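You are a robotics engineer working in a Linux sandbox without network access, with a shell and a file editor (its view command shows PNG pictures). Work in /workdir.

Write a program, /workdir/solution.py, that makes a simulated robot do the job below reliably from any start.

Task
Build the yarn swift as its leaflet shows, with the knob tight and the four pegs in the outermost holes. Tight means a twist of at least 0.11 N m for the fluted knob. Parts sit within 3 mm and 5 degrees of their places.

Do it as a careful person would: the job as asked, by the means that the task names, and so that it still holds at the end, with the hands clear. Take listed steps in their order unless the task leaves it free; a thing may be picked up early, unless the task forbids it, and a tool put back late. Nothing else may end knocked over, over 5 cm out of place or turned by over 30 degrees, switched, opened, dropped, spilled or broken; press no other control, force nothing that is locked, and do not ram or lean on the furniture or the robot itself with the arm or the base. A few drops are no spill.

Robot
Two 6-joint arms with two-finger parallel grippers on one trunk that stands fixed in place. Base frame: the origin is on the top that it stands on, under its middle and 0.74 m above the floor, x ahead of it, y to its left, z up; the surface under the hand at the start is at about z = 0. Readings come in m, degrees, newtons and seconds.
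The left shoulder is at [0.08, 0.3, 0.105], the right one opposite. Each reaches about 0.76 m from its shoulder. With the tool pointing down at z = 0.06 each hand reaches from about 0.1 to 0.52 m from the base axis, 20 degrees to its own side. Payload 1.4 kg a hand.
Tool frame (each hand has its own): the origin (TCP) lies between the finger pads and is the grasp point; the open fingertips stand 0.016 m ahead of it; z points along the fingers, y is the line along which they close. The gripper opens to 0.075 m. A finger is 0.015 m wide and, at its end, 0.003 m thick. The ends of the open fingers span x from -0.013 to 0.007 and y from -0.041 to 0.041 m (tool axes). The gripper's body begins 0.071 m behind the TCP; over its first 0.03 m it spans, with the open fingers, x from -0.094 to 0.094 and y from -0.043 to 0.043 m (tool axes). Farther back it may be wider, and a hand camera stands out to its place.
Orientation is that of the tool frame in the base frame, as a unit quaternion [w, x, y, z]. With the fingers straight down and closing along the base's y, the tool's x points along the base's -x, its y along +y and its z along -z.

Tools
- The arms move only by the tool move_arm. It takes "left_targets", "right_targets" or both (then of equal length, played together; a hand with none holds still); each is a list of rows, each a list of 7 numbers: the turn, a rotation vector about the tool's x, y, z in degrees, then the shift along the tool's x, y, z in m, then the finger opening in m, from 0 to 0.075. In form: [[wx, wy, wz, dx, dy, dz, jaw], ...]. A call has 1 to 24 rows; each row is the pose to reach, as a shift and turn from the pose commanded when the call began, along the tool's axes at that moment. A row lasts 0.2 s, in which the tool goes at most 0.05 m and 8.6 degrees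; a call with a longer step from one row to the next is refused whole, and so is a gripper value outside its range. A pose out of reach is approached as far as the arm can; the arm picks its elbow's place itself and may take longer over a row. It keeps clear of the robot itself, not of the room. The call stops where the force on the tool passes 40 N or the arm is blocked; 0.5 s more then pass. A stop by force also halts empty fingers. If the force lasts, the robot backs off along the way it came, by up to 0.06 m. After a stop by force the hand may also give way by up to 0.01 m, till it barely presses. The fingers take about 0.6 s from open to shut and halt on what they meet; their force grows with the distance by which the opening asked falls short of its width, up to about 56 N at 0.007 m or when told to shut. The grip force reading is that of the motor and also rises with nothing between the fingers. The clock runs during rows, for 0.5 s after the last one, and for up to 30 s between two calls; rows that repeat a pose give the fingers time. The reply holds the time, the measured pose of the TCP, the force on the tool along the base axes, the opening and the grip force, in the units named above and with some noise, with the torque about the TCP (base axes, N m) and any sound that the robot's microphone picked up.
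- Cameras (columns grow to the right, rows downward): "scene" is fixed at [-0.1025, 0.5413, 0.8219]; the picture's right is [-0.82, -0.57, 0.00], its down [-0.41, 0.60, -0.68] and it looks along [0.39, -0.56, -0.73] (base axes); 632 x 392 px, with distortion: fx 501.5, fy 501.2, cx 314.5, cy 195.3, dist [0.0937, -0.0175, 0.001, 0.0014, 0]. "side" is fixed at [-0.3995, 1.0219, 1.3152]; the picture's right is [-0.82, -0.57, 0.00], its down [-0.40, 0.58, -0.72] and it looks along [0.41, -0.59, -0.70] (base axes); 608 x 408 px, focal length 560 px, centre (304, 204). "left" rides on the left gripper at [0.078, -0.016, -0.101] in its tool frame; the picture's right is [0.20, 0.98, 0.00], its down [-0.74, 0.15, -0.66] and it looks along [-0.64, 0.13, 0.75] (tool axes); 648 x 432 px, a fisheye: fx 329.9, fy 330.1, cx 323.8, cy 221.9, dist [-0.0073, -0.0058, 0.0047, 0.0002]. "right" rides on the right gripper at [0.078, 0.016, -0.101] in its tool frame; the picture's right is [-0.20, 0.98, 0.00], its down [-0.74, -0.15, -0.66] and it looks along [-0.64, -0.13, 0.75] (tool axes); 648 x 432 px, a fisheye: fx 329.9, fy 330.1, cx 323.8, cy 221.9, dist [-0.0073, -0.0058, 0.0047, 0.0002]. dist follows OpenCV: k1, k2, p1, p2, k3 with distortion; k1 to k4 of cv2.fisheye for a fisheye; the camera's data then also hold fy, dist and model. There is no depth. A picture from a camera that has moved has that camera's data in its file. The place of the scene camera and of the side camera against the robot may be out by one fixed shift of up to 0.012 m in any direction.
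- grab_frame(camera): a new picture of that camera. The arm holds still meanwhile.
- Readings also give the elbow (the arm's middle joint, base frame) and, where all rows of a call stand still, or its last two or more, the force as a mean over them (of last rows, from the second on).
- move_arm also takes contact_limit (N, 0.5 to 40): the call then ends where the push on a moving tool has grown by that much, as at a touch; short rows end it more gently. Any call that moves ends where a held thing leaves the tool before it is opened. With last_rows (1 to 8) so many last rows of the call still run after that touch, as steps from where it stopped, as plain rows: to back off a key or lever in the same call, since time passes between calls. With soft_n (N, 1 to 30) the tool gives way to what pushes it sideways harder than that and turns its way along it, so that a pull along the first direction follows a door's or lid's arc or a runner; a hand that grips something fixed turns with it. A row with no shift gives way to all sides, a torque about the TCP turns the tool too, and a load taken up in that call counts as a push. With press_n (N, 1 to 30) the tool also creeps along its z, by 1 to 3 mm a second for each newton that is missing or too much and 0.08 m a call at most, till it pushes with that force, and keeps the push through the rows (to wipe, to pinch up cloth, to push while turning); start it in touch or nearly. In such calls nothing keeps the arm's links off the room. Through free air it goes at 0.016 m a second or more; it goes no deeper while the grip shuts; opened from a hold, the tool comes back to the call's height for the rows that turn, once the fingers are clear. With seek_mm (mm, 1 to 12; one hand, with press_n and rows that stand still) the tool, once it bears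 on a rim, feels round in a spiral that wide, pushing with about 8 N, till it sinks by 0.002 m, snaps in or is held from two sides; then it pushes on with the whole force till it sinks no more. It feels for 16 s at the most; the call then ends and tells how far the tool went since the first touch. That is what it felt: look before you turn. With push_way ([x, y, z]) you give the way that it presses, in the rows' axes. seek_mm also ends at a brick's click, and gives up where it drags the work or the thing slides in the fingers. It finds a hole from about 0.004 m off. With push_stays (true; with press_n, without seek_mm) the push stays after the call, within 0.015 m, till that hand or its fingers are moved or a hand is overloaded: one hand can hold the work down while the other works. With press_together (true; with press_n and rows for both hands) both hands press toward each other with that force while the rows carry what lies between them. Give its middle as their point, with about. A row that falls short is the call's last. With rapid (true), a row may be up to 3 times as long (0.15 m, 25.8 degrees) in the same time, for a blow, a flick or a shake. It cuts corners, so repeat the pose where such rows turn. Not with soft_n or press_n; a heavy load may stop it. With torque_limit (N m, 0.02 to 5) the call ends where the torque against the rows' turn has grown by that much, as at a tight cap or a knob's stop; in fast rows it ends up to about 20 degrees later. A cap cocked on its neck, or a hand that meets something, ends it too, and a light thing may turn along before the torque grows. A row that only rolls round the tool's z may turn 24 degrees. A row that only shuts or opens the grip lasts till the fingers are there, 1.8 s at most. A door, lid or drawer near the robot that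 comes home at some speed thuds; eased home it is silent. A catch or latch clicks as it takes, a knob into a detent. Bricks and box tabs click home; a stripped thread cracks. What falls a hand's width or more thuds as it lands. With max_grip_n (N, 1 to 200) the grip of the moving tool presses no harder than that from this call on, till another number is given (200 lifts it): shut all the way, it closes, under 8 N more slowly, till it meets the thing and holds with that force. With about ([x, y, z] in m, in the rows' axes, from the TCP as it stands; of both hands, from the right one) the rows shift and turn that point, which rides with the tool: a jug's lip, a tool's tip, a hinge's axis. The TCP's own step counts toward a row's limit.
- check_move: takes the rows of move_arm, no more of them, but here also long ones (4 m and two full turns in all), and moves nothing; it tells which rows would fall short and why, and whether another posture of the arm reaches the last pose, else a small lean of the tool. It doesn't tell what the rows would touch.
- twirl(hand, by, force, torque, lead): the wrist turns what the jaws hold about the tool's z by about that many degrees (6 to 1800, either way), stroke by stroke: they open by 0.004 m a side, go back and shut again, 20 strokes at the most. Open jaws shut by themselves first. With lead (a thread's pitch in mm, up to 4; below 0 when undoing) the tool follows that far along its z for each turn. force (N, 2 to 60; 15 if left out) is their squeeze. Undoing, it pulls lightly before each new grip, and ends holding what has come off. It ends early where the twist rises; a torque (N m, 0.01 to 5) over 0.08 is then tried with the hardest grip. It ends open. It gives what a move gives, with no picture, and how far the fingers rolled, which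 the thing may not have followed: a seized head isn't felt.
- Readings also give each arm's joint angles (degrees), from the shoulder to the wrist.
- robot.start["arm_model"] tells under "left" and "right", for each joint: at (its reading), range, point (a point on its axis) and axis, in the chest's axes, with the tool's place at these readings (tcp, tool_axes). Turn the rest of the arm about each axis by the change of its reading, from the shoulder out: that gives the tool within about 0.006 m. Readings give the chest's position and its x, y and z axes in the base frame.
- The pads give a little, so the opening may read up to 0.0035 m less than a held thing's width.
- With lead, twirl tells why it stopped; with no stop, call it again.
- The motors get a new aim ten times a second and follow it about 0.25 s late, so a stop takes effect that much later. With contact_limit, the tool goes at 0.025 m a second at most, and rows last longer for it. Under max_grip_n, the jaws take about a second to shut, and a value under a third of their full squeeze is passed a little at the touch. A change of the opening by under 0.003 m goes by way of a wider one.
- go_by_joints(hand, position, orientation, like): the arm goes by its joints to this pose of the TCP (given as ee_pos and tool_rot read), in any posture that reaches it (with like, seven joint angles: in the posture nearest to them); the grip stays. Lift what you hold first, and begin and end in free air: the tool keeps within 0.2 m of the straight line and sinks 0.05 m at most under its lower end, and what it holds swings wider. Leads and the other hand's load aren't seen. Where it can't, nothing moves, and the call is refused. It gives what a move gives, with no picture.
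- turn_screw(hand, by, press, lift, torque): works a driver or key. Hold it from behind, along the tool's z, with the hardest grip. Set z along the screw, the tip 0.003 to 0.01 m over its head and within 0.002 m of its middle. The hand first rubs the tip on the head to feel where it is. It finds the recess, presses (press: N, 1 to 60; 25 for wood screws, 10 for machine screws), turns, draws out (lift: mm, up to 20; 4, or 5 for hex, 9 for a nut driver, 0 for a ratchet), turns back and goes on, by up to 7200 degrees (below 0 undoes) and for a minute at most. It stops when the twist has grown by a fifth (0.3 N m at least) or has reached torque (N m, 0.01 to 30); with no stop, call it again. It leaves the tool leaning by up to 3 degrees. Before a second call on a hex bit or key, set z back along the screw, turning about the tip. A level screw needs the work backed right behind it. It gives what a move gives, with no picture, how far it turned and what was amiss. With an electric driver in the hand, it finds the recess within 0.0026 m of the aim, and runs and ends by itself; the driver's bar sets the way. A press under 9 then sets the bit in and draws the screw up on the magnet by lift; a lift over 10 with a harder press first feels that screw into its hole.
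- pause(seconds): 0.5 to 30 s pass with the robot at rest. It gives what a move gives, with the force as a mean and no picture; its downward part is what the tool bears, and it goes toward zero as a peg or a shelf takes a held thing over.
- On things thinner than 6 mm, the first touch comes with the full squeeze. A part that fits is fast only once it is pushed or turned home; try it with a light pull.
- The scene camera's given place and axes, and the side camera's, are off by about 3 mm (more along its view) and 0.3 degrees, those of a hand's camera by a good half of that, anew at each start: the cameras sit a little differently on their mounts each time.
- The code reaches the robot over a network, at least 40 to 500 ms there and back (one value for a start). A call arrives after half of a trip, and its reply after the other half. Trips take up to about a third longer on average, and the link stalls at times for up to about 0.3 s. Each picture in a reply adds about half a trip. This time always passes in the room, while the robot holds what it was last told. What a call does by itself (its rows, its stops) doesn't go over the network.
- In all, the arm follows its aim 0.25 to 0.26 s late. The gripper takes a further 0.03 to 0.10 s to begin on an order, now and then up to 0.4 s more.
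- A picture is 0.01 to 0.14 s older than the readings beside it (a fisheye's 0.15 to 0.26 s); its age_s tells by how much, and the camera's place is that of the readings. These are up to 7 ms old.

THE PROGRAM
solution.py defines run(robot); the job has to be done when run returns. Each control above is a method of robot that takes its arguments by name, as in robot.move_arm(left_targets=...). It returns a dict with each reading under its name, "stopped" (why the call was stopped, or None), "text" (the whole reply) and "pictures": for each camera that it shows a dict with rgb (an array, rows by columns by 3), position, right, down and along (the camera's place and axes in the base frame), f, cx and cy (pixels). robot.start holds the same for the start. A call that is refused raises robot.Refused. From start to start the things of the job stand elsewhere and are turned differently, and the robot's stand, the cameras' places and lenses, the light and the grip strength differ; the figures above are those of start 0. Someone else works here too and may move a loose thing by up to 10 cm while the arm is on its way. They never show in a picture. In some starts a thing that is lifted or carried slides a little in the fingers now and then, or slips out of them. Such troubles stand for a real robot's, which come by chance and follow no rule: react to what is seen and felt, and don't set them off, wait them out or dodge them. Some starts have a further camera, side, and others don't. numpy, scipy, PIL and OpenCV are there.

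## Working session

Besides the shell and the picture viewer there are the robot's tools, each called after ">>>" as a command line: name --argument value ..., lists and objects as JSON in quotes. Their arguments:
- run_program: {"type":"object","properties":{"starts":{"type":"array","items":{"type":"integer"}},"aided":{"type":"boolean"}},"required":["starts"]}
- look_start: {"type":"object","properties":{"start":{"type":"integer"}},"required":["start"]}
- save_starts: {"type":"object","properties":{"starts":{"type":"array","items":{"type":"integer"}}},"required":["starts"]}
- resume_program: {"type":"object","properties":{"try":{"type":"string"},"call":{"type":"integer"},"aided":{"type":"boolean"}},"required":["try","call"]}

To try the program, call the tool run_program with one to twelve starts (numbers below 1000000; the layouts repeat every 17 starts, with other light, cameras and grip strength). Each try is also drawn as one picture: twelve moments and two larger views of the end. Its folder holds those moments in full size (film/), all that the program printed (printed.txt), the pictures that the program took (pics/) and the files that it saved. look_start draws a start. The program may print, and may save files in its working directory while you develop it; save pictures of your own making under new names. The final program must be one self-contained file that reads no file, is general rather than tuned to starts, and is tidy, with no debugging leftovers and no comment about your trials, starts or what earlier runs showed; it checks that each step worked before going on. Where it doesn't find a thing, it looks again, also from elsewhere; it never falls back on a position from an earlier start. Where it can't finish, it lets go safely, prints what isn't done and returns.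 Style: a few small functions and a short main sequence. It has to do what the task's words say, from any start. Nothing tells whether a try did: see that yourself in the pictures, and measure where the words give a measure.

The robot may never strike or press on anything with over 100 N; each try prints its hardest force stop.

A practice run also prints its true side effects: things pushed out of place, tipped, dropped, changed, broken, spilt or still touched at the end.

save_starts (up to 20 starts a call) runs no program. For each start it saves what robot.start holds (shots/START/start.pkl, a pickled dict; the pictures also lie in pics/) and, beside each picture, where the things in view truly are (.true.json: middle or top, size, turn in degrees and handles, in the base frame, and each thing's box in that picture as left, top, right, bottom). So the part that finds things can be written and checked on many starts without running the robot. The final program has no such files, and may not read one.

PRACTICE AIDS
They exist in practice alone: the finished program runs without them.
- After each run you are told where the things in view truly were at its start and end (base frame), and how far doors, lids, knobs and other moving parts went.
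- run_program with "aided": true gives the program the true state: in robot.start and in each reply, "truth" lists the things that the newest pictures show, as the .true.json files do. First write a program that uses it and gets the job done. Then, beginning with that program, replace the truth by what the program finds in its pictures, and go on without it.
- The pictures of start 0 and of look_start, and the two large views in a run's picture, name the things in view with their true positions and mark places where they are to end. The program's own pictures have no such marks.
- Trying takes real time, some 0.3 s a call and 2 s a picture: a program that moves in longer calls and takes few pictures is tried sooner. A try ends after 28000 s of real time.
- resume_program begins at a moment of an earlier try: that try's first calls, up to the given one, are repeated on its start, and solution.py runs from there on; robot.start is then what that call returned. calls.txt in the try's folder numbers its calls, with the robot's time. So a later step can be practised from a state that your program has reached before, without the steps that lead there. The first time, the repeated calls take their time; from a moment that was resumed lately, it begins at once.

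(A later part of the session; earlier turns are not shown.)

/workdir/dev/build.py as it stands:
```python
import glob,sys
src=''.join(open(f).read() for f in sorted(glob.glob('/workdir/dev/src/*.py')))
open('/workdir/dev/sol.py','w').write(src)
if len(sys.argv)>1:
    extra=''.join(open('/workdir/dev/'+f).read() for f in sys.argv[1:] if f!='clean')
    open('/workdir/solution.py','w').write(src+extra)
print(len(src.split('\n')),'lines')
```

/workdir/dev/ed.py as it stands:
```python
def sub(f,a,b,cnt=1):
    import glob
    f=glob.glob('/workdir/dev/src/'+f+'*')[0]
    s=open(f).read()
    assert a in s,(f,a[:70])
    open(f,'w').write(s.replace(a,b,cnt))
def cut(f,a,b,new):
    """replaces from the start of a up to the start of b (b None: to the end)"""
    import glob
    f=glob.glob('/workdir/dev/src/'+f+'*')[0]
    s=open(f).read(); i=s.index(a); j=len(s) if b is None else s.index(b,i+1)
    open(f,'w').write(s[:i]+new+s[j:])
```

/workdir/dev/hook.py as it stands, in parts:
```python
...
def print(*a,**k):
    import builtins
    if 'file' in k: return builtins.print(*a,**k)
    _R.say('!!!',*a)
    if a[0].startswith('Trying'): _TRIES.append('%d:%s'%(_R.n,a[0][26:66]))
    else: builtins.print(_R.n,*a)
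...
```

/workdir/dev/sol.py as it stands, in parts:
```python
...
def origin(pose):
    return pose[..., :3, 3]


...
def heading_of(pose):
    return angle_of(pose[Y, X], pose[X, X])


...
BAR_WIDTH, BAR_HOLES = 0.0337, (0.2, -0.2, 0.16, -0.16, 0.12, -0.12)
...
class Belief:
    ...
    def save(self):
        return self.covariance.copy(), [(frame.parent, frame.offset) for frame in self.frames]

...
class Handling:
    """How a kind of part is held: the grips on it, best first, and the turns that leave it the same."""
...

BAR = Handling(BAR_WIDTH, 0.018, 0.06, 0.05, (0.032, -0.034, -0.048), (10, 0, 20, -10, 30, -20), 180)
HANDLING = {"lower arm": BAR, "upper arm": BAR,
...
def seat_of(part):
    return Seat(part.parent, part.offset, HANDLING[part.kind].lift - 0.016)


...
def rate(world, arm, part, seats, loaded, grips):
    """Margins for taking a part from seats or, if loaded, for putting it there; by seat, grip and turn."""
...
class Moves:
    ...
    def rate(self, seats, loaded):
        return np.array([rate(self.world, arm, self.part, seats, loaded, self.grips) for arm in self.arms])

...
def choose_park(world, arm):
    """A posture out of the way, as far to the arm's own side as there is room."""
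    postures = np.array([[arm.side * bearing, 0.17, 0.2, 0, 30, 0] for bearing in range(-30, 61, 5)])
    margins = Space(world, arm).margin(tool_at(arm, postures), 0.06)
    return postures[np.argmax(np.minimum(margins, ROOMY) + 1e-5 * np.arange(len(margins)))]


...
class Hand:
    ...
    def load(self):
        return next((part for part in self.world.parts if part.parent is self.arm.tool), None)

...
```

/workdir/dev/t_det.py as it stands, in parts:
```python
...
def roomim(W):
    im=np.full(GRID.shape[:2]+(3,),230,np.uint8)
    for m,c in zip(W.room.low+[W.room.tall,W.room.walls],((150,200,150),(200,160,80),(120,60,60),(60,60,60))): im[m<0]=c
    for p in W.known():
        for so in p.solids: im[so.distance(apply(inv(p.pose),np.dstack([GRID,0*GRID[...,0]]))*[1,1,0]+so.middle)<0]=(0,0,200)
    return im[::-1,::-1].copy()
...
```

```bash
cd /workdir/dev; export OMP_NUM_THREADS=1 OPENBLAS_NUM_THREADS=1; (timeout 560 python t_dry.py "range(0,9)" > /tmp/d1.txt 2>&1 & timeout 560 python t_dry.py "range(9,17)" > /tmp/d2.txt 2>&1; wait); cat /tmp/d1.txt /tmp/d2.txt | cut -c1-420
```

```text
0 | R:spa e20/2 e20/2 L20/2 | L:low L20/5 | R:upp L20/4 | R:was e20/2 L20/2 | R:kno e20/2 L20/2 | stroke r 180 tilt 4 | R:peg e20/3 L20/3 | R:peg e20/2 L20/2 | L:peg e20/2 e20/2 L20/3 | R:peg e20/3 e20/3 L20/5 e20/2 calls 133 rows 827 t 8
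1 | R:spa e20/2 L20/2 | R:foo | R:low e20/2 L20/5 | R:upp e20/2 L20/4 | R:was e20/2 L20/2 | R:kno e20/2 L20/2 | stroke r 180 tilt 4 | R:peg e20/2 L20/2 | R:peg e20/3 L20/3 | R:peg e20/3 L20/2 | R:peg e20/4 L20/3 e20/3 calls 140 rows 742 t 18
2 | R:spa e20/2 L20/2 | R:foo | L:low e20/2 L20/3 | R:upp L20/2 | R:was e20/3 L20/2 | R:kno e20/2 L20/2 | stroke r 180 tilt 4 | L:peg e20/2 e20/3 L20/3 | L:peg e20/3 L20/2 | R:peg e20/2 e20/2 L20/4 | R:peg e20/4 L20/3 e20/2 calls 146 rows 847 t 20
3 | R:spa e20/2 L20/2 | R:foo | L:low e20/2 L20/6 | R:upp e20/2 L20/3 | L:was e20/3 L20/4 | L:kno e20/3 L20/2 | stroke l 120 tilt 19 | L:peg e20/2 L20/3 | L:peg e20/2 L20/2 | L:peg e20/2 L20/2 | L:peg e20/2 L20/2 | R:peg e20/2 L20/3 e20/2 calls 157 rows 894 t 16
4 | L:spa L20/2 | L:low e20/2 L20/3 | L:upp L20/3 | L:was e20/3 L20/3 | R:kno e20/2 | L:kno e20/3 L20/2 | stroke l 180 tilt 4 | L:peg e20/3 L20/2 | L:peg e20/2 L20/3 | L:peg e20/2 L20/5 | L:peg e20/3 L20/2 e20/2 calls 143 rows 818 t 19
5 | R:spa e20/2 L20/2 | L:foo e20/4 FAILED no hand can bring the lower arm to its place calls 31 rows 175 t 15
6 | L:spa e20/2 L20/2 | R:foo e20/2 e20/3 | L:low e20/2 L20/3 | R:upp e20/3 | R:was L20/2 | L:kno e20/2 e20/3 L20/2 | stroke l 120 tilt 25 | L:peg e20/3 L20/4 | L:peg e20/3 L20/4 | L:peg e20/3 L20/2 | L:peg e20/2 L20/2 | R:peg e20/2 e20/3 L20/2 e20/2 calls 156 rows 916 t 20
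7 | R:spa e20/2 L20/2 | L:low e20/3 L20/3 | R:upp e20/3 L20/4 | R:was e20/3 L20/3 | R:kno e20/2 L20/2 | stroke l 180 tilt 4 | L:peg e20/2 e20/3 L20/3 | L:peg e20/3 L20/3 | L:peg e20/2 L20/2 | R:peg e20/2 e20/2 L20/2 e20/2 calls 132 rows 800 t 19
8 | R:spa e20/2 L20/2 | L:low L20/3 | R:upp e20/2 L20/4 | L:was e20/2 L20/2 | R:kno e20/3 | stroke r 180 tilt 4 | L:peg e20/2 e20/3 L20/4 | R:peg e20/2 e20/3 L20/2 | L:peg e20/2 e20/3 L20/3 | R:peg e20/2 e20/3 L20/2 e20/2 calls 136 rows 900 t 7
9 | L:spa L20/2 | L:foo | L:low e20/3 L20/5 | L:upp L20/3 | L:was e20/2 L20/2 | L:kno e20/2 L20/2 | stroke l 180 tilt 4 | L:peg e20/2 L20/3 | L:peg e20/2 L20/4 | L:peg L20/7 | L:peg e20/3 L20/2 e20/2 calls 139 rows 721 t 8
10 | R:spa e20/2 L20/2 | R:foo | L:low e20/2 L20/5 | R:upp e20/2 L20/5 | L:was e20/4 L20/2 | R:kno e20/2 | stroke r 120 tilt 19 | L:peg e20/2 e20/3 L20/5 | L:peg e20/2 L20/5 | L:peg e20/3 L20/2 | L:peg e20/2 L20/2 | R:peg e20/3 e20/3 L20/3 e20/2 calls 159 rows 947 t 21
11 | R:spa e20/2 L20/2 | R:foo e20/2 | L:low e20/2 L20/5 | R:upp e20/3 L20/2 | R:was e20/2 L20/2 | R:kno e20/3 L20/2 | stroke l 180 tilt 4 | L:peg e20/2 e20/3 L20/3 | L:peg e20/2 L20/5 | R:peg e20/3 e20/3 L20/2 | L:peg e20/2 e20/2 L20/2 e20/3 calls 149 rows 958 t 11
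12 | R:spa e20/2 e20/2 L20/2 | R:foo e20/4 | L:low e20/2 L20/4 | R:upp e20/3 L20/2 | R:was L20/2 | R:kno e20/3 L20/2 | stroke r 180 tilt 4 | L:peg e20/3 e20/3 L20/3 | L:peg e20/2 L20/3 | L:peg e20/2 L20/3 | R:peg e20/3 L20/2 e20/2 calls 146 rows 899 t 21
13 | R:spa e20/2 L20/2 | R:foo | L:low e20/2 e20/3 | R:low e20/3 e20/3 L20/5 | R:upp L20/3 | R:was L20/3 | R:kno e20/2 L20/2 | stroke r 180 tilt 4 | R:peg e20/2 L20/2 | R:peg L20/3 | R:peg e20/2 L20/2 | R:peg e20/3 L20/2 e20/3 calls 155 rows 846 t 21
14 | R:spa e20/2 L20/2 | R:low e20/2 L20/3 | R:upp L20/4 | R:was e20/2 L20/3 | R:kno e20/2 L20/2 | stroke r 180 tilt 4 | R:peg e20/2 L20/2 | L:peg e20/2 L20/2 | L:peg e20/2 L20/3 | R:peg e20/3 e20/3 L20/3 e20/3 calls 129 rows 733 t 7
15 | L:spa L20/2 | L:low e20/3 L20/3 | R:upp L20/3 | L:was e20/3 L20/2 | L:kno e20/2 L20/2 | stroke l 180 tilt 4 | L:peg e20/3 L13/7 | L:peg e13/3 L20/3 | L:peg e20/3 L20/3 | L:peg e20/3 L20/2 e20/2 calls 134 rows 819 t 10
16 | R:spa e20/2 L20/2 | R:foo e20/2 | L:low e20/2 L20/8 | R:upp e20/3 L20/5 | R:was e20/3 L20/2 | R:kno e20/4 L20/3 | stroke r 180 tilt 4 | L:peg e20/3 e20/3 L20/4 | R:peg e20/2 e20/3 L20/3 | L:peg e20/3 e20/3 L20/3 | R:peg e20/2 e20/3 L20/3 e20/2 calls 149 rows 937 t 23
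```

```bash
cd /workdir/dev; export OMP_NUM_THREADS=1 OPENBLAS_NUM_THREADS=1; cat > t_l5.py <<'E'
from off import *
from t_det import roomim
W=pickle.load(open(f'/tmp/w{sys.argv[1]}.pkl','rb'))
for p in W.parts[:7]: print(p.kind,origin(p.pose),heading_of(p.pose))
for a in W.arms: a.park=choose_park(W,a)
for p in (W.lower,W.upper):
  for a in W.arms:
    r=rate(W,a,p,[seat_of(p)],False,BAR.grips); print(p.kind,a.name,np.round(1000*r[0].T).astype(int))
im=roomim(W); save('/tmp/s.png',cv2.resize(im,None,fx=2,fy=2,interpolation=0))
E
python t_l5.py 5
```

```text
foot [ 0.2597 -0.0293  0.    ] -0.8651725141513941
lower arm [0.1379 0.2393 0.    ] 44.64923945897108
upper arm [ 0.4866 -0.2437 -0.0001] 51.04018847430196
block [0.1773 0.1206 0.0001] 53.6971153281893
spacer [ 0.4138 -0.0925 -0.0001] 0.4922601559155177
washer [ 0.4815 -0.1221  0.    ] -0.1108326363687706
knob [ 0.3633 -0.2238 -0.0001] 8.408869950662057
lower arm left [[-17 -10 -24  -3 -29   1 -32 -32 -33 -33 -31 -32 -33 -33 -32 -31 -22 -32]
 [-30 -27 -33 -29 -34 -35 -32 -33 -19 -33 -43 -31 -27 -31 -29 -33 -51 -33]]
lower arm right [[-122 -122 -122 -122 -122 -122 -122 -122  -31 -122  -29 -122 -122 -122  -31 -122  -33 -122]
 [-125  -51 -125  -47 -125  -45 -125 -125 -125 -125 -125  -56 -125 -125 -125 -125 -125  -58]]
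upper arm left [[-123 -123 -123 -123 -123 -123 -123 -123 -123 -123 -124 -123 -123 -123 -123 -123 -124 -123]
 [-123 -123 -123 -123 -123 -123 -123 -123 -123 -123 -123 -123 -123 -123 -123 -123 -123 -123]]
upper arm right [[  20 -122   20 -122   20 -122   20   17   20   -8   20 -122   20   20   20   -2   20  -30]
 [ -27  -20  -36  -14  -46   -9  -40  -34 -124  -29 -125  -26  -42  -36 -124  -32 -125  -30]]
```

View /tmp/s.png

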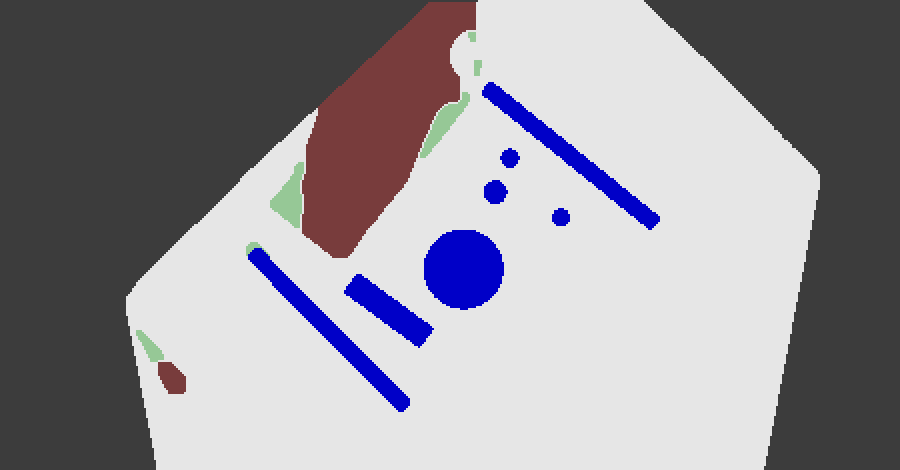

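```bash
cd /workdir/dev; export OMP_NUM_THREADS=1 OPENBLAS_NUM_THREADS=1; cat > t_l5.py <<'E'
from off import *
import sol
for s in eval(sys.argv[1]):
  W=pickle.load(open(f'/tmp/w{s}.pkl','rb'))
  for a in W.arms: a.park=choose_park(W,a)
  offs=(-0.1,-0.08,-0.06,-0.048,-0.034,-0.015,0,0.015,0.032,0.045,0.06,0.08,0.1); tilts=(-30,-20,-10,0,10,20,30,40)
  H=Handling(BAR_WIDTH,0.018,0.06,0.05,offs,tilts,180)
  for p in (W.lower,W.upper):
    R=np.array([rate(W,a,p,[seat_of(p)],False,H.grips)[0].reshape(len(offs),len(tilts),2) for a in W.arms])
    print(s,p.kind,np.round(1000*R.max((0,2,3))).astype(int))
    if len(sys.argv)>2 and p is W.lower:
        for a in (0,1):
            for t in (0,1): print(a,t); print(np.round(1000*R[a,:,:,t].T).astype(int))
E
python t_l5.py "range(17)"; python t_l5.py [5] 1; cat t_sl.py | head -30
```

```text
0 lower arm [20 20 20 20 20 20 20 20 20 20 20 20 20]
0 upper arm [20 20 20 20 20 20 20 20 20 20 20 20 20]
1 lower arm [20 20 20 20 20 20 20 20 20 20 20 20 20]
1 upper arm [20 20 20 20 20 20 20 20 19 19 19 19 20]
2 lower arm [20 20 20 20 20 20 20 20 20 20 20 20 20]
2 upper arm [20 20 20 20 20 20 20 20 20 20 20 20 20]
3 lower arm [20 20 20 20 20 20 20 20 20 20 20 20 20]
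3 upper arm [20 20 20 20 20 20 20 20 20 20 20 20 20]
4 lower arm [19 19 19 19 19 18 19 19 19 19 19 19 19]
4 upper arm [20 20 20 20 20 20 20 20 20 20 20 20 20]
5 lower arm [-15 -18 -20 -22 -19 -24 -17  -8   2  10  16  15  15]
5 upper arm [20 20 20 20 20 20 20 20 20 20 20 20 20]
6 lower arm [20 20 20 20 20 20 20 20 20 20 20 20 20]
6 upper arm [20 19 19 20 20 20 20 20 20 20 20 20 20]
7 lower arm [20 20 20 20 20 20 20 20 20 20 20 20 20]
7 upper arm [20 20 20 20 19 19 19 19 19 19 19 19 20]
8 lower arm [20 20 20 20 20 20 20 20 20 20 20 20 20]
8 upper arm [20 20 20 20 20 20 20 20 20 20 20 20 20]
9 lower arm [20 20 20 20 20 20 20 20 20 20 20 20 20]
9 upper arm [20 20 20 20 20 20 20 20 20 20 20 20 20]
10 lower arm [20 20 20 20 20 20 20 20 20 20 20 20 20]
10 upper arm [20 20 20 20 20 20 20 20 20 20 20 20 20]
11 lower arm [20 20 20 20 20 20 20 20 20 20 20 20 20]
11 upper arm [20 20 20 20 20 20 20 20 20 20 19 19 20]
12 lower arm [20 20 20 20 20 20 20 20 20 20 20 20 20]
12 upper arm [19 20 20 20 20 20 20 20 20 20 20 20 20]
13 lower arm [20 20 20 20 20 20 20 20 20 20 20 20 20]
13 upper arm [20 20 20 20 20 20 20 20 20 20 20 20 20]
14 lower arm [20 20 20 20 20 20 20 20 20 20 20 20 20]
14 upper arm [20 20 20 20 20 20 20 20 20 20 20 20 20]
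15 lower arm [20 20 20 20 20 20 20 20 20 20 20 20 20]
15 upper arm [20 20 20 20 20 20 20 20 20 20 20 20 20]
16 lower arm [20 20 20 20 20 20 20 20 20 20 20 20 20]
16 upper arm [20 20 20 20 20 20 20 20 20 20 20 20 20]
5 lower arm [-15 -18 -20 -22 -19 -24 -17  -8   2  10  16  15  15]
0 0
[[-42 -42 -32 -32 -30 -24 -17  -8   2   5  -7 -16 -20]
 [-35 -42 -32 -32 -32 -26 -20 -11   1  10   8 -11 -20]
 [-29 -40 -34 -31 -33 -30 -24 -15  -3   6  16  -3  -6]
 [-25 -39 -36 -33 -32 -32 -28 -21 -10  -1  12   8   8]
 [-23 -37 -38 -33 -32 -33 -32 -27 -17  -9   3  15  14]
 [-33 -19 -38 -32 -33 -32 -33 -31 -24 -16  -5  10  15]
 [-53 -43 -31 -22 -31 -30 -33 -33 -29 -22 -15  -3   9]
 [-71 -63 -54 -48 -39 -25 -31 -34 -32 -27 -19  -9   6]]
0 1
[[-18 -27 -32 -37 -39 -32 -35 -42 -41 -41 -35 -30 -29]
 [-18 -24 -32 -33 -31 -33 -33 -35 -35 -40 -37 -23 -32]
 [-15 -20 -30 -33 -33 -32 -32 -28 -29 -38 -38 -24 -21]
 [-20 -18 -26 -31 -33 -31 -33 -32 -27 -36 -38 -26 -18]
 [-39 -27 -20 -27 -32 -34 -32 -33 -30 -34 -37 -29 -20]
 [-56 -47 -37 -29 -19 -33 -33 -33 -33 -32 -37 -31 -20]
 [-71 -64 -56 -51 -43 -31 -20 -31 -34 -33 -37 -34 -22]
 [-84 -79 -73 -69 -64 -55 -47 -37 -24 -34 -38 -36 -25]]
1 0
[[-122 -122 -122 -122 -122 -122 -122 -122 -122 -122 -122 -122 -122]
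 [-122 -122 -122 -122 -122 -122 -122 -122 -122 -122 -122 -122 -122]
 [-122 -122 -122 -122 -122 -122 -122 -122 -122 -122 -122 -122 -122]
 [-122 -122 -122 -122 -122 -122 -122 -122 -122 -122 -122 -122 -122]
 [ -21  -35 -122 -122 -122 -122 -122 -122 -122 -122 -122 -122 -122]
 [ -32  -33  -37  -31  -31 -122 -122 -122 -122 -122 -122 -122 -122]
 [ -38  -32  -37  -33  -29  -29  -32  -32 -122 -122 -122 -122 -122]
 [ -45  -41  -37  -36  -27  -29  -30  -32  -31  -33  -42 -122 -122]]
1 1
[[ -66  -63  -60  -59  -56  -53  -51  -48  -45  -42  -39  -34  -29]
 [-125 -125  -60  -58  -56  -53  -50  -48  -45  -42  -39  -35  -31]
 [-125 -125 -125 -125 -125  -55  -52  -50  -47  -45  -42  -38  -34]
 [-125 -125 -125 -125 -125 -125 -125 -125  -51  -49  -46  -43  -39]
 [-125 -125 -125 -125 -125 -125 -125 -125 -125 -125 -124  -49  -46]
 [-125 -125 -125 -125 -125 -125 -125 -125 -125 -125 -125 -125 -125]
 [-125 -125 -125 -125 -125 -125 -125 -125 -125 -125 -125 -125 -125]
 [-125 -125 -125 -125 -125 -125 -125 -125 -125 -125 -125 -125 -125]]
5 upper arm [20 20 20 20 20 20 20 20 20 20 20 20 20]
import re,glob,sys,numpy as np
for run in sorted(glob.glob('/workdir/runs/'+sys.argv[1]+'*')):
    prev=None; out=[]
    for l in open(run+'/trace.txt'):
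        if '=== PICK' in l: prev=None
        g=re.search(r'(\w+)\*(\d+)/\d+.*guess (\d+) .*inhand \[([^\]]*)\]',l)
        if g:
            p=np.array(g[4].split(),float)
            if prev is not None and np.linalg.norm(p-prev)>1.2: out.append('%s@%s%s'%(g[1],l.split()[0],np.round(p-prev,1)))
            prev=p
    print(run[-7:],' '.join(out))
```

```bash
cd /workdir/dev; export OMP_NUM_THREADS=1 OPENBLAS_NUM_THREADS=1; python - <<'E'
from ed import *
sub('50','(0.032, -0.034, -0.048)','(0.032, -0.034, -0.048, 0.06)')
E
python build.py; (timeout 560 python t_dry.py "[5,13]" > /tmp/d1.txt 2>&1 & timeout 560 python t_dry.py "[3,6]" > /tmp/d2.txt 2>&1; wait); cat /tmp/d1.txt /tmp/d2.txt | cut -c1-420; python t_sl.py 020
```

```text
1755 lines
5 | R:spa e20/2 L20/2 | L:foo e20/4 | L:low e20/7 L7/15(15s) | R:upp e20/7 L20/2 | R:was e20/2 L20/4 | R:kno e20/2 L20/2 | stroke r 180 tilt 4 | R:peg e20/3 L20/3 | L:peg e20/2 e20/3 L20/3 | R:peg e20/5 e20/3 L20/2 | R:peg e20/2 L20/3 e20/2 calls 150 rows 1011 t 59
13 | R:spa e20/2 L20/2 | R:foo | L:low e20/2 e20/3 | R:low e20/2 e20/3 L20/4 | R:upp e20/2 L20/3 | R:was L20/3 | R:kno e20/2 L20/2 | stroke r 180 tilt 4 | R:peg e20/2 L20/2 | R:peg L20/3 | R:peg e20/2 L20/2 | R:peg e20/3 L20/2 e20/3 calls 155 rows 858 t 24
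3 | R:spa e20/2 L20/2 | R:foo | L:low e20/2 L20/6 | R:upp e20/2 L20/3 | L:was e20/3 L20/4 | L:kno e20/3 L20/2 | stroke l 120 tilt 19 | L:peg e20/2 L20/3 | L:peg e20/2 L20/2 | L:peg e20/2 L20/2 | L:peg e20/2 L20/2 | R:peg e20/2 L20/3 e20/2 calls 157 rows 894 t 18
6 | L:spa e20/2 L20/2 | R:foo e20/2 e20/3 | L:low e20/2 L20/3 | R:upp e20/3 | R:was L20/2 | L:kno e20/2 e20/3 L20/2 | stroke l 120 tilt 25 | L:peg e20/3 L20/4 | L:peg e20/3 L20/4 | L:peg e20/3 L20/2 | L:peg e20/2 L20/2 | R:peg e20/2 e20/3 L20/2 e20/2 calls 156 rows 916 t 24
start34 upp@151[-4.3  2.8  8.2] upp@153[ 1.3 -0.7  1.4] upp@155[ 0.8 -1.2 -0.4] upp@157[-2.5 -1.1  5.6] upp@167[ 2.8 -0.1  5.9] upp@359[2.4 0.  6.4]
start35 low@91[0.  0.  3.6] upp@201[ 0.5 -0.1  2.6] upp@248[-0.5 -0.2  7.2] upp@271[0.9 0.1 2.1]
start36 low@172[1.2 0.1 1.2] low@190[-3.4 -1.7 -1.3] low@263[ 4.1 -0.1  6.1]
start37 upp@147[ 0.1  0.1 -1.9] peg@401[ 0.5 -0.5 -5.1] peg@408[ 4.  -0.2  2.3] peg@415[ 1.4 -0.2 -0.6] peg@456[-8.9  1.   5.4] peg@470[ 3.6 -0.3 -2.2] peg@493[ 1.4  0.1 -0.8] peg@507[ 6.3 -0.8  0.2] peg@510[ 2.6 -0.4 -2. ] peg@513[ 1.2 -0.2 -0.9] peg@516[ 1.  -0.1 -0.9]
start38 upp@105[ 0.1  0.1 -3.8] upp@146[-0.3 -0.2 -3.7] upp@200[ 0.3  0.  -2.8] peg@458[-9.5  0.9  4.7] peg@564[-4.9  3.2  2.3] peg@571[-15.8   3.6  11. ] peg@575[ 16.5  -4.8 -11.9] peg@579[ 6.4 -2.4 -3.3] peg@584[-1.1  0.2  0.7] peg@606[-10.4   1.6   6.2]
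start39 
start40 upp@185[-0.2  0.1 -1.8] peg@416[ 2.5 -0.5 -0.9] peg@453[ 1.2 -0.4 -0.6] peg@459[ 1.4  0.  -0.6] peg@469[-5.1  0.5  3.4] peg@576[-15.1   1.3   5. ]
start43 upp@156[ 0.1  0.  -1.6] upp@171[ 0.1  0.  -1.8] upp@204[ 0.3 -0.1  3.6] upp@222[ 0.7  0.  -3.4] upp@238[ 0.6 -0.1 -2.2] upp@254[-0.1 -0.1  5.3] upp@273[ 0.3  0.1 -1.6]
start48 low@115[ 5.7 -0.4  5.6] low@156[-0.6  0.  -2. ] low@182[2.3 0.  1.4]
start49 
```

```bash
cd /workdir/dev; python build.py hook.py; cp sol.py versions/v03.py; python -m pyflakes sol.py 2>/dev/null | head
```

```text
1755 lines
```

>>> run_program --starts '[51,52,53,54,56,60]' --aided true

```text
start 51: the program ran to its end; ended at 1545 s after 707 calls; force stops 0; side effects: swift upper is still touched; picture: runs/023_start51/film.png
truly, at the start (base frame, m): swift foot middle [0.279, -0.151, 0.045], turned 93.0 degrees; thick spacer middle [0.135, -0.175, 0.011], turned -39.0 degrees; nylon washer middle [0.151, -0.067, 0.004], turned 127.0 degrees; lower swift arm middle [0.444, 0.27, 0.01], turned 180.0 degrees; upper swift arm middle [0.389, -0.4, 0.01], turned -168.0 degrees; swift peg middle [0.124, 0.064, 0.072], turned -92.0 degrees; swift peg middle [0.169, 0.063, 0.072], turned -92.0 degrees; swift peg middle [0.214, 0.062, 0.072], turned -92.0 degrees; swift peg middle [0.259, 0.06, 0.072], turned -92.0 degrees; fluted knob middle [0.437, -0.215, 0.013], turned -81.0 degrees; tulip bloom middle [0.35, 0.4, 0.02], turned -90.0 degrees; tulip bloom middle [0.4, 0.475, 0.02], turned -90.0 degrees; tulip bloom middle [0.25, 0.4, 0.02], turned -90.0 degrees; tulip bloom middle [0.3, 0.475, 0.02], turned -90.0 degrees; tulip bloom middle [0.2, 0.475, 0.02], turned -90.0 degrees; leaflet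 middle [0.601, -0.067, 0.133], turned -90.0 degrees
truly, at the end (base frame, m): swift foot middle [0.275, -0.153, 0.045], turned 92.0 degrees; thick spacer middle [0.275, -0.152, 0.037], turned -41.0 degrees; nylon washer middle [0.151, -0.067, 0.004], turned 127.0 degrees; lower swift arm middle [0.276, -0.152, 0.058], turned 94.0 degrees; upper swift arm middle [0.315, 0.118, 0.056], turned -60.0 degrees; swift peg middle [0.103, 0.065, 0.072], turned -112.0 degrees; swift peg middle [0.149, 0.062, 0.072], turned -20.0 degrees; swift peg middle [0.193, 0.059, 0.072], turned -48.0 degrees; swift peg middle [0.237, 0.056, 0.072], turned -101.0 degrees; fluted knob middle [0.437, -0.215, 0.013], turned -81.0 degrees; peg block middle [0.171, 0.061, 0.012], turned -94.0 degrees; tulip bloom middle [0.2, 0.475, 0.02], turned -90.0 degrees; tulip bloom middle [0.25, 0.4, 0.02], turned -90.0 degrees; tulip bloom middle [0.3, 0.475, 0.02], turned -90.0 degrees; tulip bloom middle [0.35, 0.4, 0.02], turned -90.0 degrees; tulip bloom middle [0.4, 0.475, 0.02], turned -90.0 degrees
434 Stopped, because the upper arm could not be put in its place. Not done: the upper arm, the washer, the knob, tightening the knob, the pegs.
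707 The right hand is not clear, because the upper arm could not be put in its place.
707 retries 22 137:foot had to be looked for. 161:foot had to be looked for. 194:foot had to be looked for. calls 707 sim 1544 real 3002

start 52: the program ran to its end; ended at 301 s after 158 calls; force stops 0; side effects: none; picture: runs/023_start52/film.png
truly, at the start (base frame, m): swift foot middle [0.409, -0.296, 0.045], turned -7.0 degrees; thick spacer middle [0.169, -0.431, 0.011], turned 58.0 degrees; nylon washer middle [0.29, -0.471, 0.004], turned -108.0 degrees; lower swift arm middle [0.308, -0.024, 0.01], turned 2.0 degrees; upper swift arm middle [0.227, -0.532, 0.01], turned 179.0 degrees; swift peg middle [0.182, -0.151, 0.072], turned -89.0 degrees; swift peg middle [0.227, -0.15, 0.072], turned -89.0 degrees; swift peg middle [0.272, -0.15, 0.072], turned -89.0 degrees; swift peg middle [0.317, -0.149, 0.072], turned -89.0 degrees; fluted knob middle [0.279, -0.343, 0.013], turned 45.0 degrees; tulip bloom middle [0.35, 0.225, 0.02], turned -90.0 degrees; tulip bloom middle [0.45, 0.225, 0.02], turned -90.0 degrees; tulip bloom middle [0.4, 0.15, 0.02], turned -90.0 degrees; clay planter middle [0.37, 0.45, 0.023], turned -90.0 degrees; tulip bloom middle [0.25, 0.225, 0.02], turned -90.0 degrees; tulip bloom middle [0.3, 0.15, 0.02], turned -90.0 degrees
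truly, at the end (base frame, m): swift foot middle [0.384, -0.345, 0.045], turned -54.0 degrees; thick spacer middle [0.385, -0.345, 0.037], turned 15.0 degrees; nylon washer middle [0.29, -0.471, 0.004], turned -108.0 degrees; lower swift arm middle [0.384, -0.345, 0.058], turned 35.0 degrees; upper swift arm middle [0.443, -0.08, 0.01], turned -179.0 degrees; swift peg middle [0.182, -0.151, 0.072], turned -89.0 degrees; swift peg middle [0.227, -0.15, 0.072], turned -89.0 degrees; swift peg middle [0.272, -0.15, 0.072], turned -89.0 degrees; swift peg middle [0.317, -0.149, 0.072], turned -89.0 degrees; fluted knob middle [0.279, -0.343, 0.013], turned 45.0 degrees; soil pad middle [0.245, 0.45, 0.026], turned -90.0 degrees; crochet toadstool middle [0.235, 0.675, 0.04], turned -90.0 degrees; clay planter middle [0.37, 0.45, 0.023], turned -90.0 degrees; tulip stem middle [0.276, 0.673, 0.074], turned -90.0 degrees; tulip bloom middle [0.25, 0.225, 0.02], turned -90.0 degrees; tulip stem middle [0.321, 0.674, 0.074], turned -90.0 degrees
141 Stopped, because no hand can bring the upper arm to its place. Not done: the upper arm, the washer, the knob, tightening the knob, the pegs.
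158 retries 1 141:foot had to be looked for. calls 158 sim 301 real 574

start 53: the program ran to its end; ended at 962 s after 507 calls; force stops 0; side effects: none; picture: runs/023_start53/film.png
truly, at the start (base frame, m): swift foot middle [0.408, -0.046, 0.045], turned -117.0 degrees; thick spacer middle [0.399, -0.2, 0.011], turned -107.0 degrees; nylon washer middle [0.325, -0.215, 0.004], turned 68.0 degrees; lower swift arm middle [0.364, 0.295, 0.01], turned -3.0 degrees; upper swift arm middle [0.375, -0.319, 0.01], turned 173.0 degrees; swift peg middle [0.247, 0.167, 0.072], turned -104.0 degrees; swift peg middle [0.291, 0.156, 0.072], turned -104.0 degrees; swift peg middle [0.334, 0.145, 0.072], turned -104.0 degrees; swift peg middle [0.378, 0.134, 0.072], turned -104.0 degrees; fluted knob middle [0.26, 0.022, 0.013], turned 84.0 degrees; tulip bloom middle [0.4, 0.45, 0.02], turned -90.0 degrees; peg block middle [0.313, 0.151, 0.012], turned -104.0 degrees; tulip bloom middle [0.3, 0.45, 0.02], turned -90.0 degrees; tulip bloom middle [0.35, 0.525, 0.02], turned -90.0 degrees; tulip bloom middle [0.45, 0.525, 0.02], turned -90.0 degrees; tulip bloom middle [0.25, 0.525, 0.02], turned -90.0 degrees
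truly, at the end (base frame, m): swift foot middle [0.314, -0.094, 0.045], turned -125.0 degrees; thick spacer middle [0.313, -0.094, 0.037], turned -114.0 degrees; nylon washer middle [0.313, -0.094, 0.072], turned 98.0 degrees; lower swift arm middle [0.313, -0.094, 0.058], turned -34.0 degrees; upper swift arm middle [0.313, -0.094, 0.058], turned -123.0 degrees; swift peg middle [0.479, -0.206, 0.116], turned -108.0 degrees; swift peg middle [0.203, -0.261, 0.116], turned -153.0 degrees; swift peg middle [0.147, 0.018, 0.116], turned -138.0 degrees; swift peg middle [0.423, 0.073, 0.116], turned -78.0 degrees; fluted knob middle [0.314, -0.094, 0.09], turned 75.0 degrees; tulip bloom middle [0.25, 0.525, 0.02], turned -90.0 degrees; tulip bloom middle [0.3, 0.45, 0.02], turned -90.0 degrees; tulip bloom middle [0.35, 0.525, 0.02], turned -90.0 degrees; tulip bloom middle [0.4, 0.45, 0.02], turned -90.0 degrees; tulip bloom middle [0.45, 0.525, 0.02], turned -90.0 degrees; soil pad middle [0.245, 0.75, 0.026], turned -90.0 degrees
506 The yarn swift is built.
507 retries 0 calls 507 sim 962 real 1660

start 54: the program ran to its end; ended at 1383 s after 620 calls; force stops 0; side effects: none; picture: runs/023_start54/film.png
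truly, at the start (base frame, m): swift foot middle [0.346, 0.014, 0.045], turned 105.0 degrees; thick spacer middle [0.164, -0.011, 0.011], turned 8.0 degrees; nylon washer middle [0.156, 0.152, 0.004], turned -91.0 degrees; lower swift arm middle [0.5, 0.386, 0.01], turned -167.0 degrees; upper swift arm middle [0.356, -0.223, 0.01], turned -2.0 degrees; swift peg middle [0.235, 0.161, 0.072], turned -76.0 degrees; swift peg middle [0.279, 0.172, 0.072], turned -76.0 degrees; swift peg middle [0.323, 0.183, 0.072], turned -76.0 degrees; swift peg middle [0.366, 0.193, 0.072], turned -76.0 degrees; fluted knob middle [0.497, 0.27, 0.013], turned -127.0 degrees; peg block middle [0.301, 0.177, 0.012], turned -76.0 degrees; tulip bloom middle [0.4, 0.55, 0.02], turned -90.0 degrees; tulip bloom middle [0.3, 0.55, 0.02], turned -90.0 degrees; leaflet middle [0.644, 0.08, 0.133], turned -90.0 degrees; tulip bloom middle [0.35, 0.625, 0.02], turned -90.0 degrees; tulip bloom middle [0.45, 0.625, 0.02], turned -90.0 degrees
truly, at the end (base frame, m): swift foot middle [0.376, -0.026, 0.045], turned 102.0 degrees; thick spacer middle [0.376, -0.026, 0.037], turned 7.0 degrees; nylon washer middle [0.376, -0.026, 0.072], turned -165.0 degrees; lower swift arm middle [0.376, -0.026, 0.058], turned 138.0 degrees; upper swift arm middle [0.376, -0.026, 0.058], turned 48.0 degrees; swift peg middle [0.243, -0.175, 0.115], turned -102.0 degrees; swift peg middle [0.525, -0.159, 0.116], turned -101.0 degrees; swift peg middle [0.31, 0.182, 0.072], turned -79.0 degrees; swift peg middle [0.227, 0.107, 0.116], turned -86.0 degrees; fluted knob middle [0.376, -0.026, 0.09], turned -138.0 degrees; tulip bloom middle [0.3, 0.55, 0.02], turned -90.0 degrees; tulip bloom middle [0.25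, 0.625, 0.02], turned -90.0 degrees; tulip bloom middle [0.35, 0.625, 0.02], turned -90.0 degrees; tulip bloom middle [0.4, 0.55, 0.02], turned -90.0 degrees; peg block middle [0.288, 0.178, 0.012], turned -79.0 degrees; tulip bloom middle [0.45, 0.625, 0.02], turned -90.0 degrees
619 Stopped, because no hand can bring the peg to its place. Not done: the pegs.
620 retries 6 163:upper arm does not go down. 192:upper arm does not go down. 214:foot had to be looked for. calls 620 sim 1383 real 2438

start 56: the program ran to its end; ended at 962 s after 423 calls; force stops 2, the hardest at 40 N; side effects: none; picture: runs/023_start56/film.png
truly, at the start (base frame, m): swift foot middle [0.261, -0.03, 0.045], turned -18.0 degrees; thick spacer middle [0.415, -0.093, 0.011], turned 52.0 degrees; nylon washer middle [0.483, -0.123, 0.004], turned 105.0 degrees; lower swift arm middle [0.139, 0.237, 0.01], turned 45.0 degrees; upper swift arm middle [0.488, -0.244, 0.01], turned 51.0 degrees; swift peg middle [0.138, 0.065, 0.072], turned -36.0 degrees; swift peg middle [0.165, 0.101, 0.072], turned -36.0 degrees; swift peg middle [0.192, 0.137, 0.072], turned -36.0 degrees; swift peg middle [0.218, 0.173, 0.072], turned -36.0 degrees; fluted knob middle [0.365, -0.225, 0.013], turned 35.0 degrees; leaflet middle [0.492, 0.157, 0.133], turned -38.0 degrees; peg block middle [0.178, 0.119, 0.012], turned -36.0 degrees; tulip bloom middle [0.0, 0.354, 0.02], turned -45.0 degrees; tulip bloom middle [-0.018, 0.442, 0.02], turned -45.0 degrees; tulip bloom middle [-0.071, 0.283, 0.02], turned -45.0 degrees; tulip bloom middle [-0.088, 0.371, 0.02], turned -45.0 degrees
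truly, at the end (base frame, m): swift foot middle [0.244, -0.043, 0.045], turned -19.0 degrees; thick spacer middle [0.243, -0.043, 0.037], turned 52.0 degrees; nylon washer middle [0.483, -0.123, 0.004], turned 105.0 degrees; lower swift arm middle [0.244, -0.043, 0.058], turned 107.0 degrees; upper swift arm middle [0.355, -0.317, 0.01], turned 16.0 degrees; swift peg middle [0.128, 0.059, 0.072], turned -24.0 degrees; swift peg middle [0.146, 0.1, 0.072], turned -24.0 degrees; swift peg middle [0.158, 0.138, 0.072], turned -32.0 degrees; swift peg middle [0.183, 0.182, 0.072], turned -25.0 degrees; fluted knob middle [0.365, -0.225, 0.013], turned 35.0 degrees; tulip bloom middle [-0.018, 0.442, 0.02], turned -45.0 degrees; tulip bloom middle [0.0, 0.354, 0.02], turned -45.0 degrees; tulip bloom middle [-0.088, 0.371, 0.02], turned -45.0 degrees; tulip bloom middle [-0.071, 0.283, 0.02], turned -45.0 degrees; leaflet middle [-0.05, 0.727, 0.133], turned -45.0 degrees; peg block middle [0.156, 0.12, 0.012], turned -24.0 degrees
409 Stopped, because the upper arm could not be put in its place. Not done: the upper arm, the washer, the knob, tightening the knob, the pegs.
423 retries 12 98:left arm was stopped (stopped in row 2 ( 181:foot is not to be found. 184:lower arm is not where it was. calls 423 sim 962 real 1927

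start 60: the program ran to its end; ended at 271 s after 180 calls; force stops 0; side effects: none; picture: runs/023_start60/film.png
truly, at the start (base frame, m): swift foot middle [0.384, 0.199, 0.045], turned -97.0 degrees; thick spacer middle [0.165, 0.17, 0.011], turned -151.0 degrees; nylon washer middle [0.316, 0.022, 0.004], turned 84.0 degrees; lower swift arm middle [0.45, 0.531, 0.01], turned 12.0 degrees; upper swift arm middle [0.256, -0.139, 0.01], turned -18.0 degrees; swift peg middle [0.332, 0.372, 0.072], turned -99.0 degrees; swift peg middle [0.376, 0.365, 0.072], turned -99.0 degrees; swift peg middle [0.421, 0.358, 0.072], turned -99.0 degrees; swift peg middle [0.465, 0.351, 0.072], turned -99.0 degrees; fluted knob middle [0.222, 0.267, 0.013], turned -161.0 degrees; tulip bloom middle [0.3, 0.65, 0.02], turned -90.0 degrees; tulip bloom middle [0.25, 0.725, 0.02], turned -90.0 degrees; tulip bloom middle [0.35, 0.725, 0.02], turned -90.0 degrees; tulip bloom middle [0.4, 0.65, 0.02], turned -90.0 degrees; tulip bloom middle [0.45, 0.725, 0.02], turned -90.0 degrees; peg block middle [0.399, 0.361, 0.012], turned -99.0 degrees
truly, at the end (base frame, m): swift foot middle [0.351, 0.216, 0.045], turned -93.0 degrees; thick spacer middle [0.35, 0.216, 0.037], turned -147.0 degrees; nylon washer middle [0.351, 0.216, 0.072], turned 84.0 degrees; lower swift arm middle [0.351, 0.216, 0.058], turned 37.0 degrees; upper swift arm middle [0.351, 0.216, 0.058], turned -53.0 degrees; swift peg middle [0.332, 0.372, 0.072], turned -99.0 degrees; swift peg middle [0.376, 0.365, 0.072], turned -99.0 degrees; swift peg middle [0.421, 0.358, 0.072], turned -99.0 degrees; swift peg middle [0.465, 0.351, 0.072], turned -99.0 degrees; fluted knob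 middle [0.13, 0.279, 0.013], turned -163.0 degrees; tulip bloom middle [0.3, 0.65, 0.02], turned -90.0 degrees; peg block middle [0.399, 0.361, 0.012], turned -99.0 degrees; tulip bloom middle [0.25, 0.725, 0.02], turned -90.0 degrees; tulip bloom middle [0.4, 0.65, 0.02], turned -90.0 degrees; tulip bloom middle [0.35, 0.725, 0.02], turned -90.0 degrees
179 Stopped, because no hand can bring the knob to its place. Not done: the knob, tightening the knob, the pegs.
180 retries 1 177:knob is not where it was. calls 180 sim 271 real 498
```

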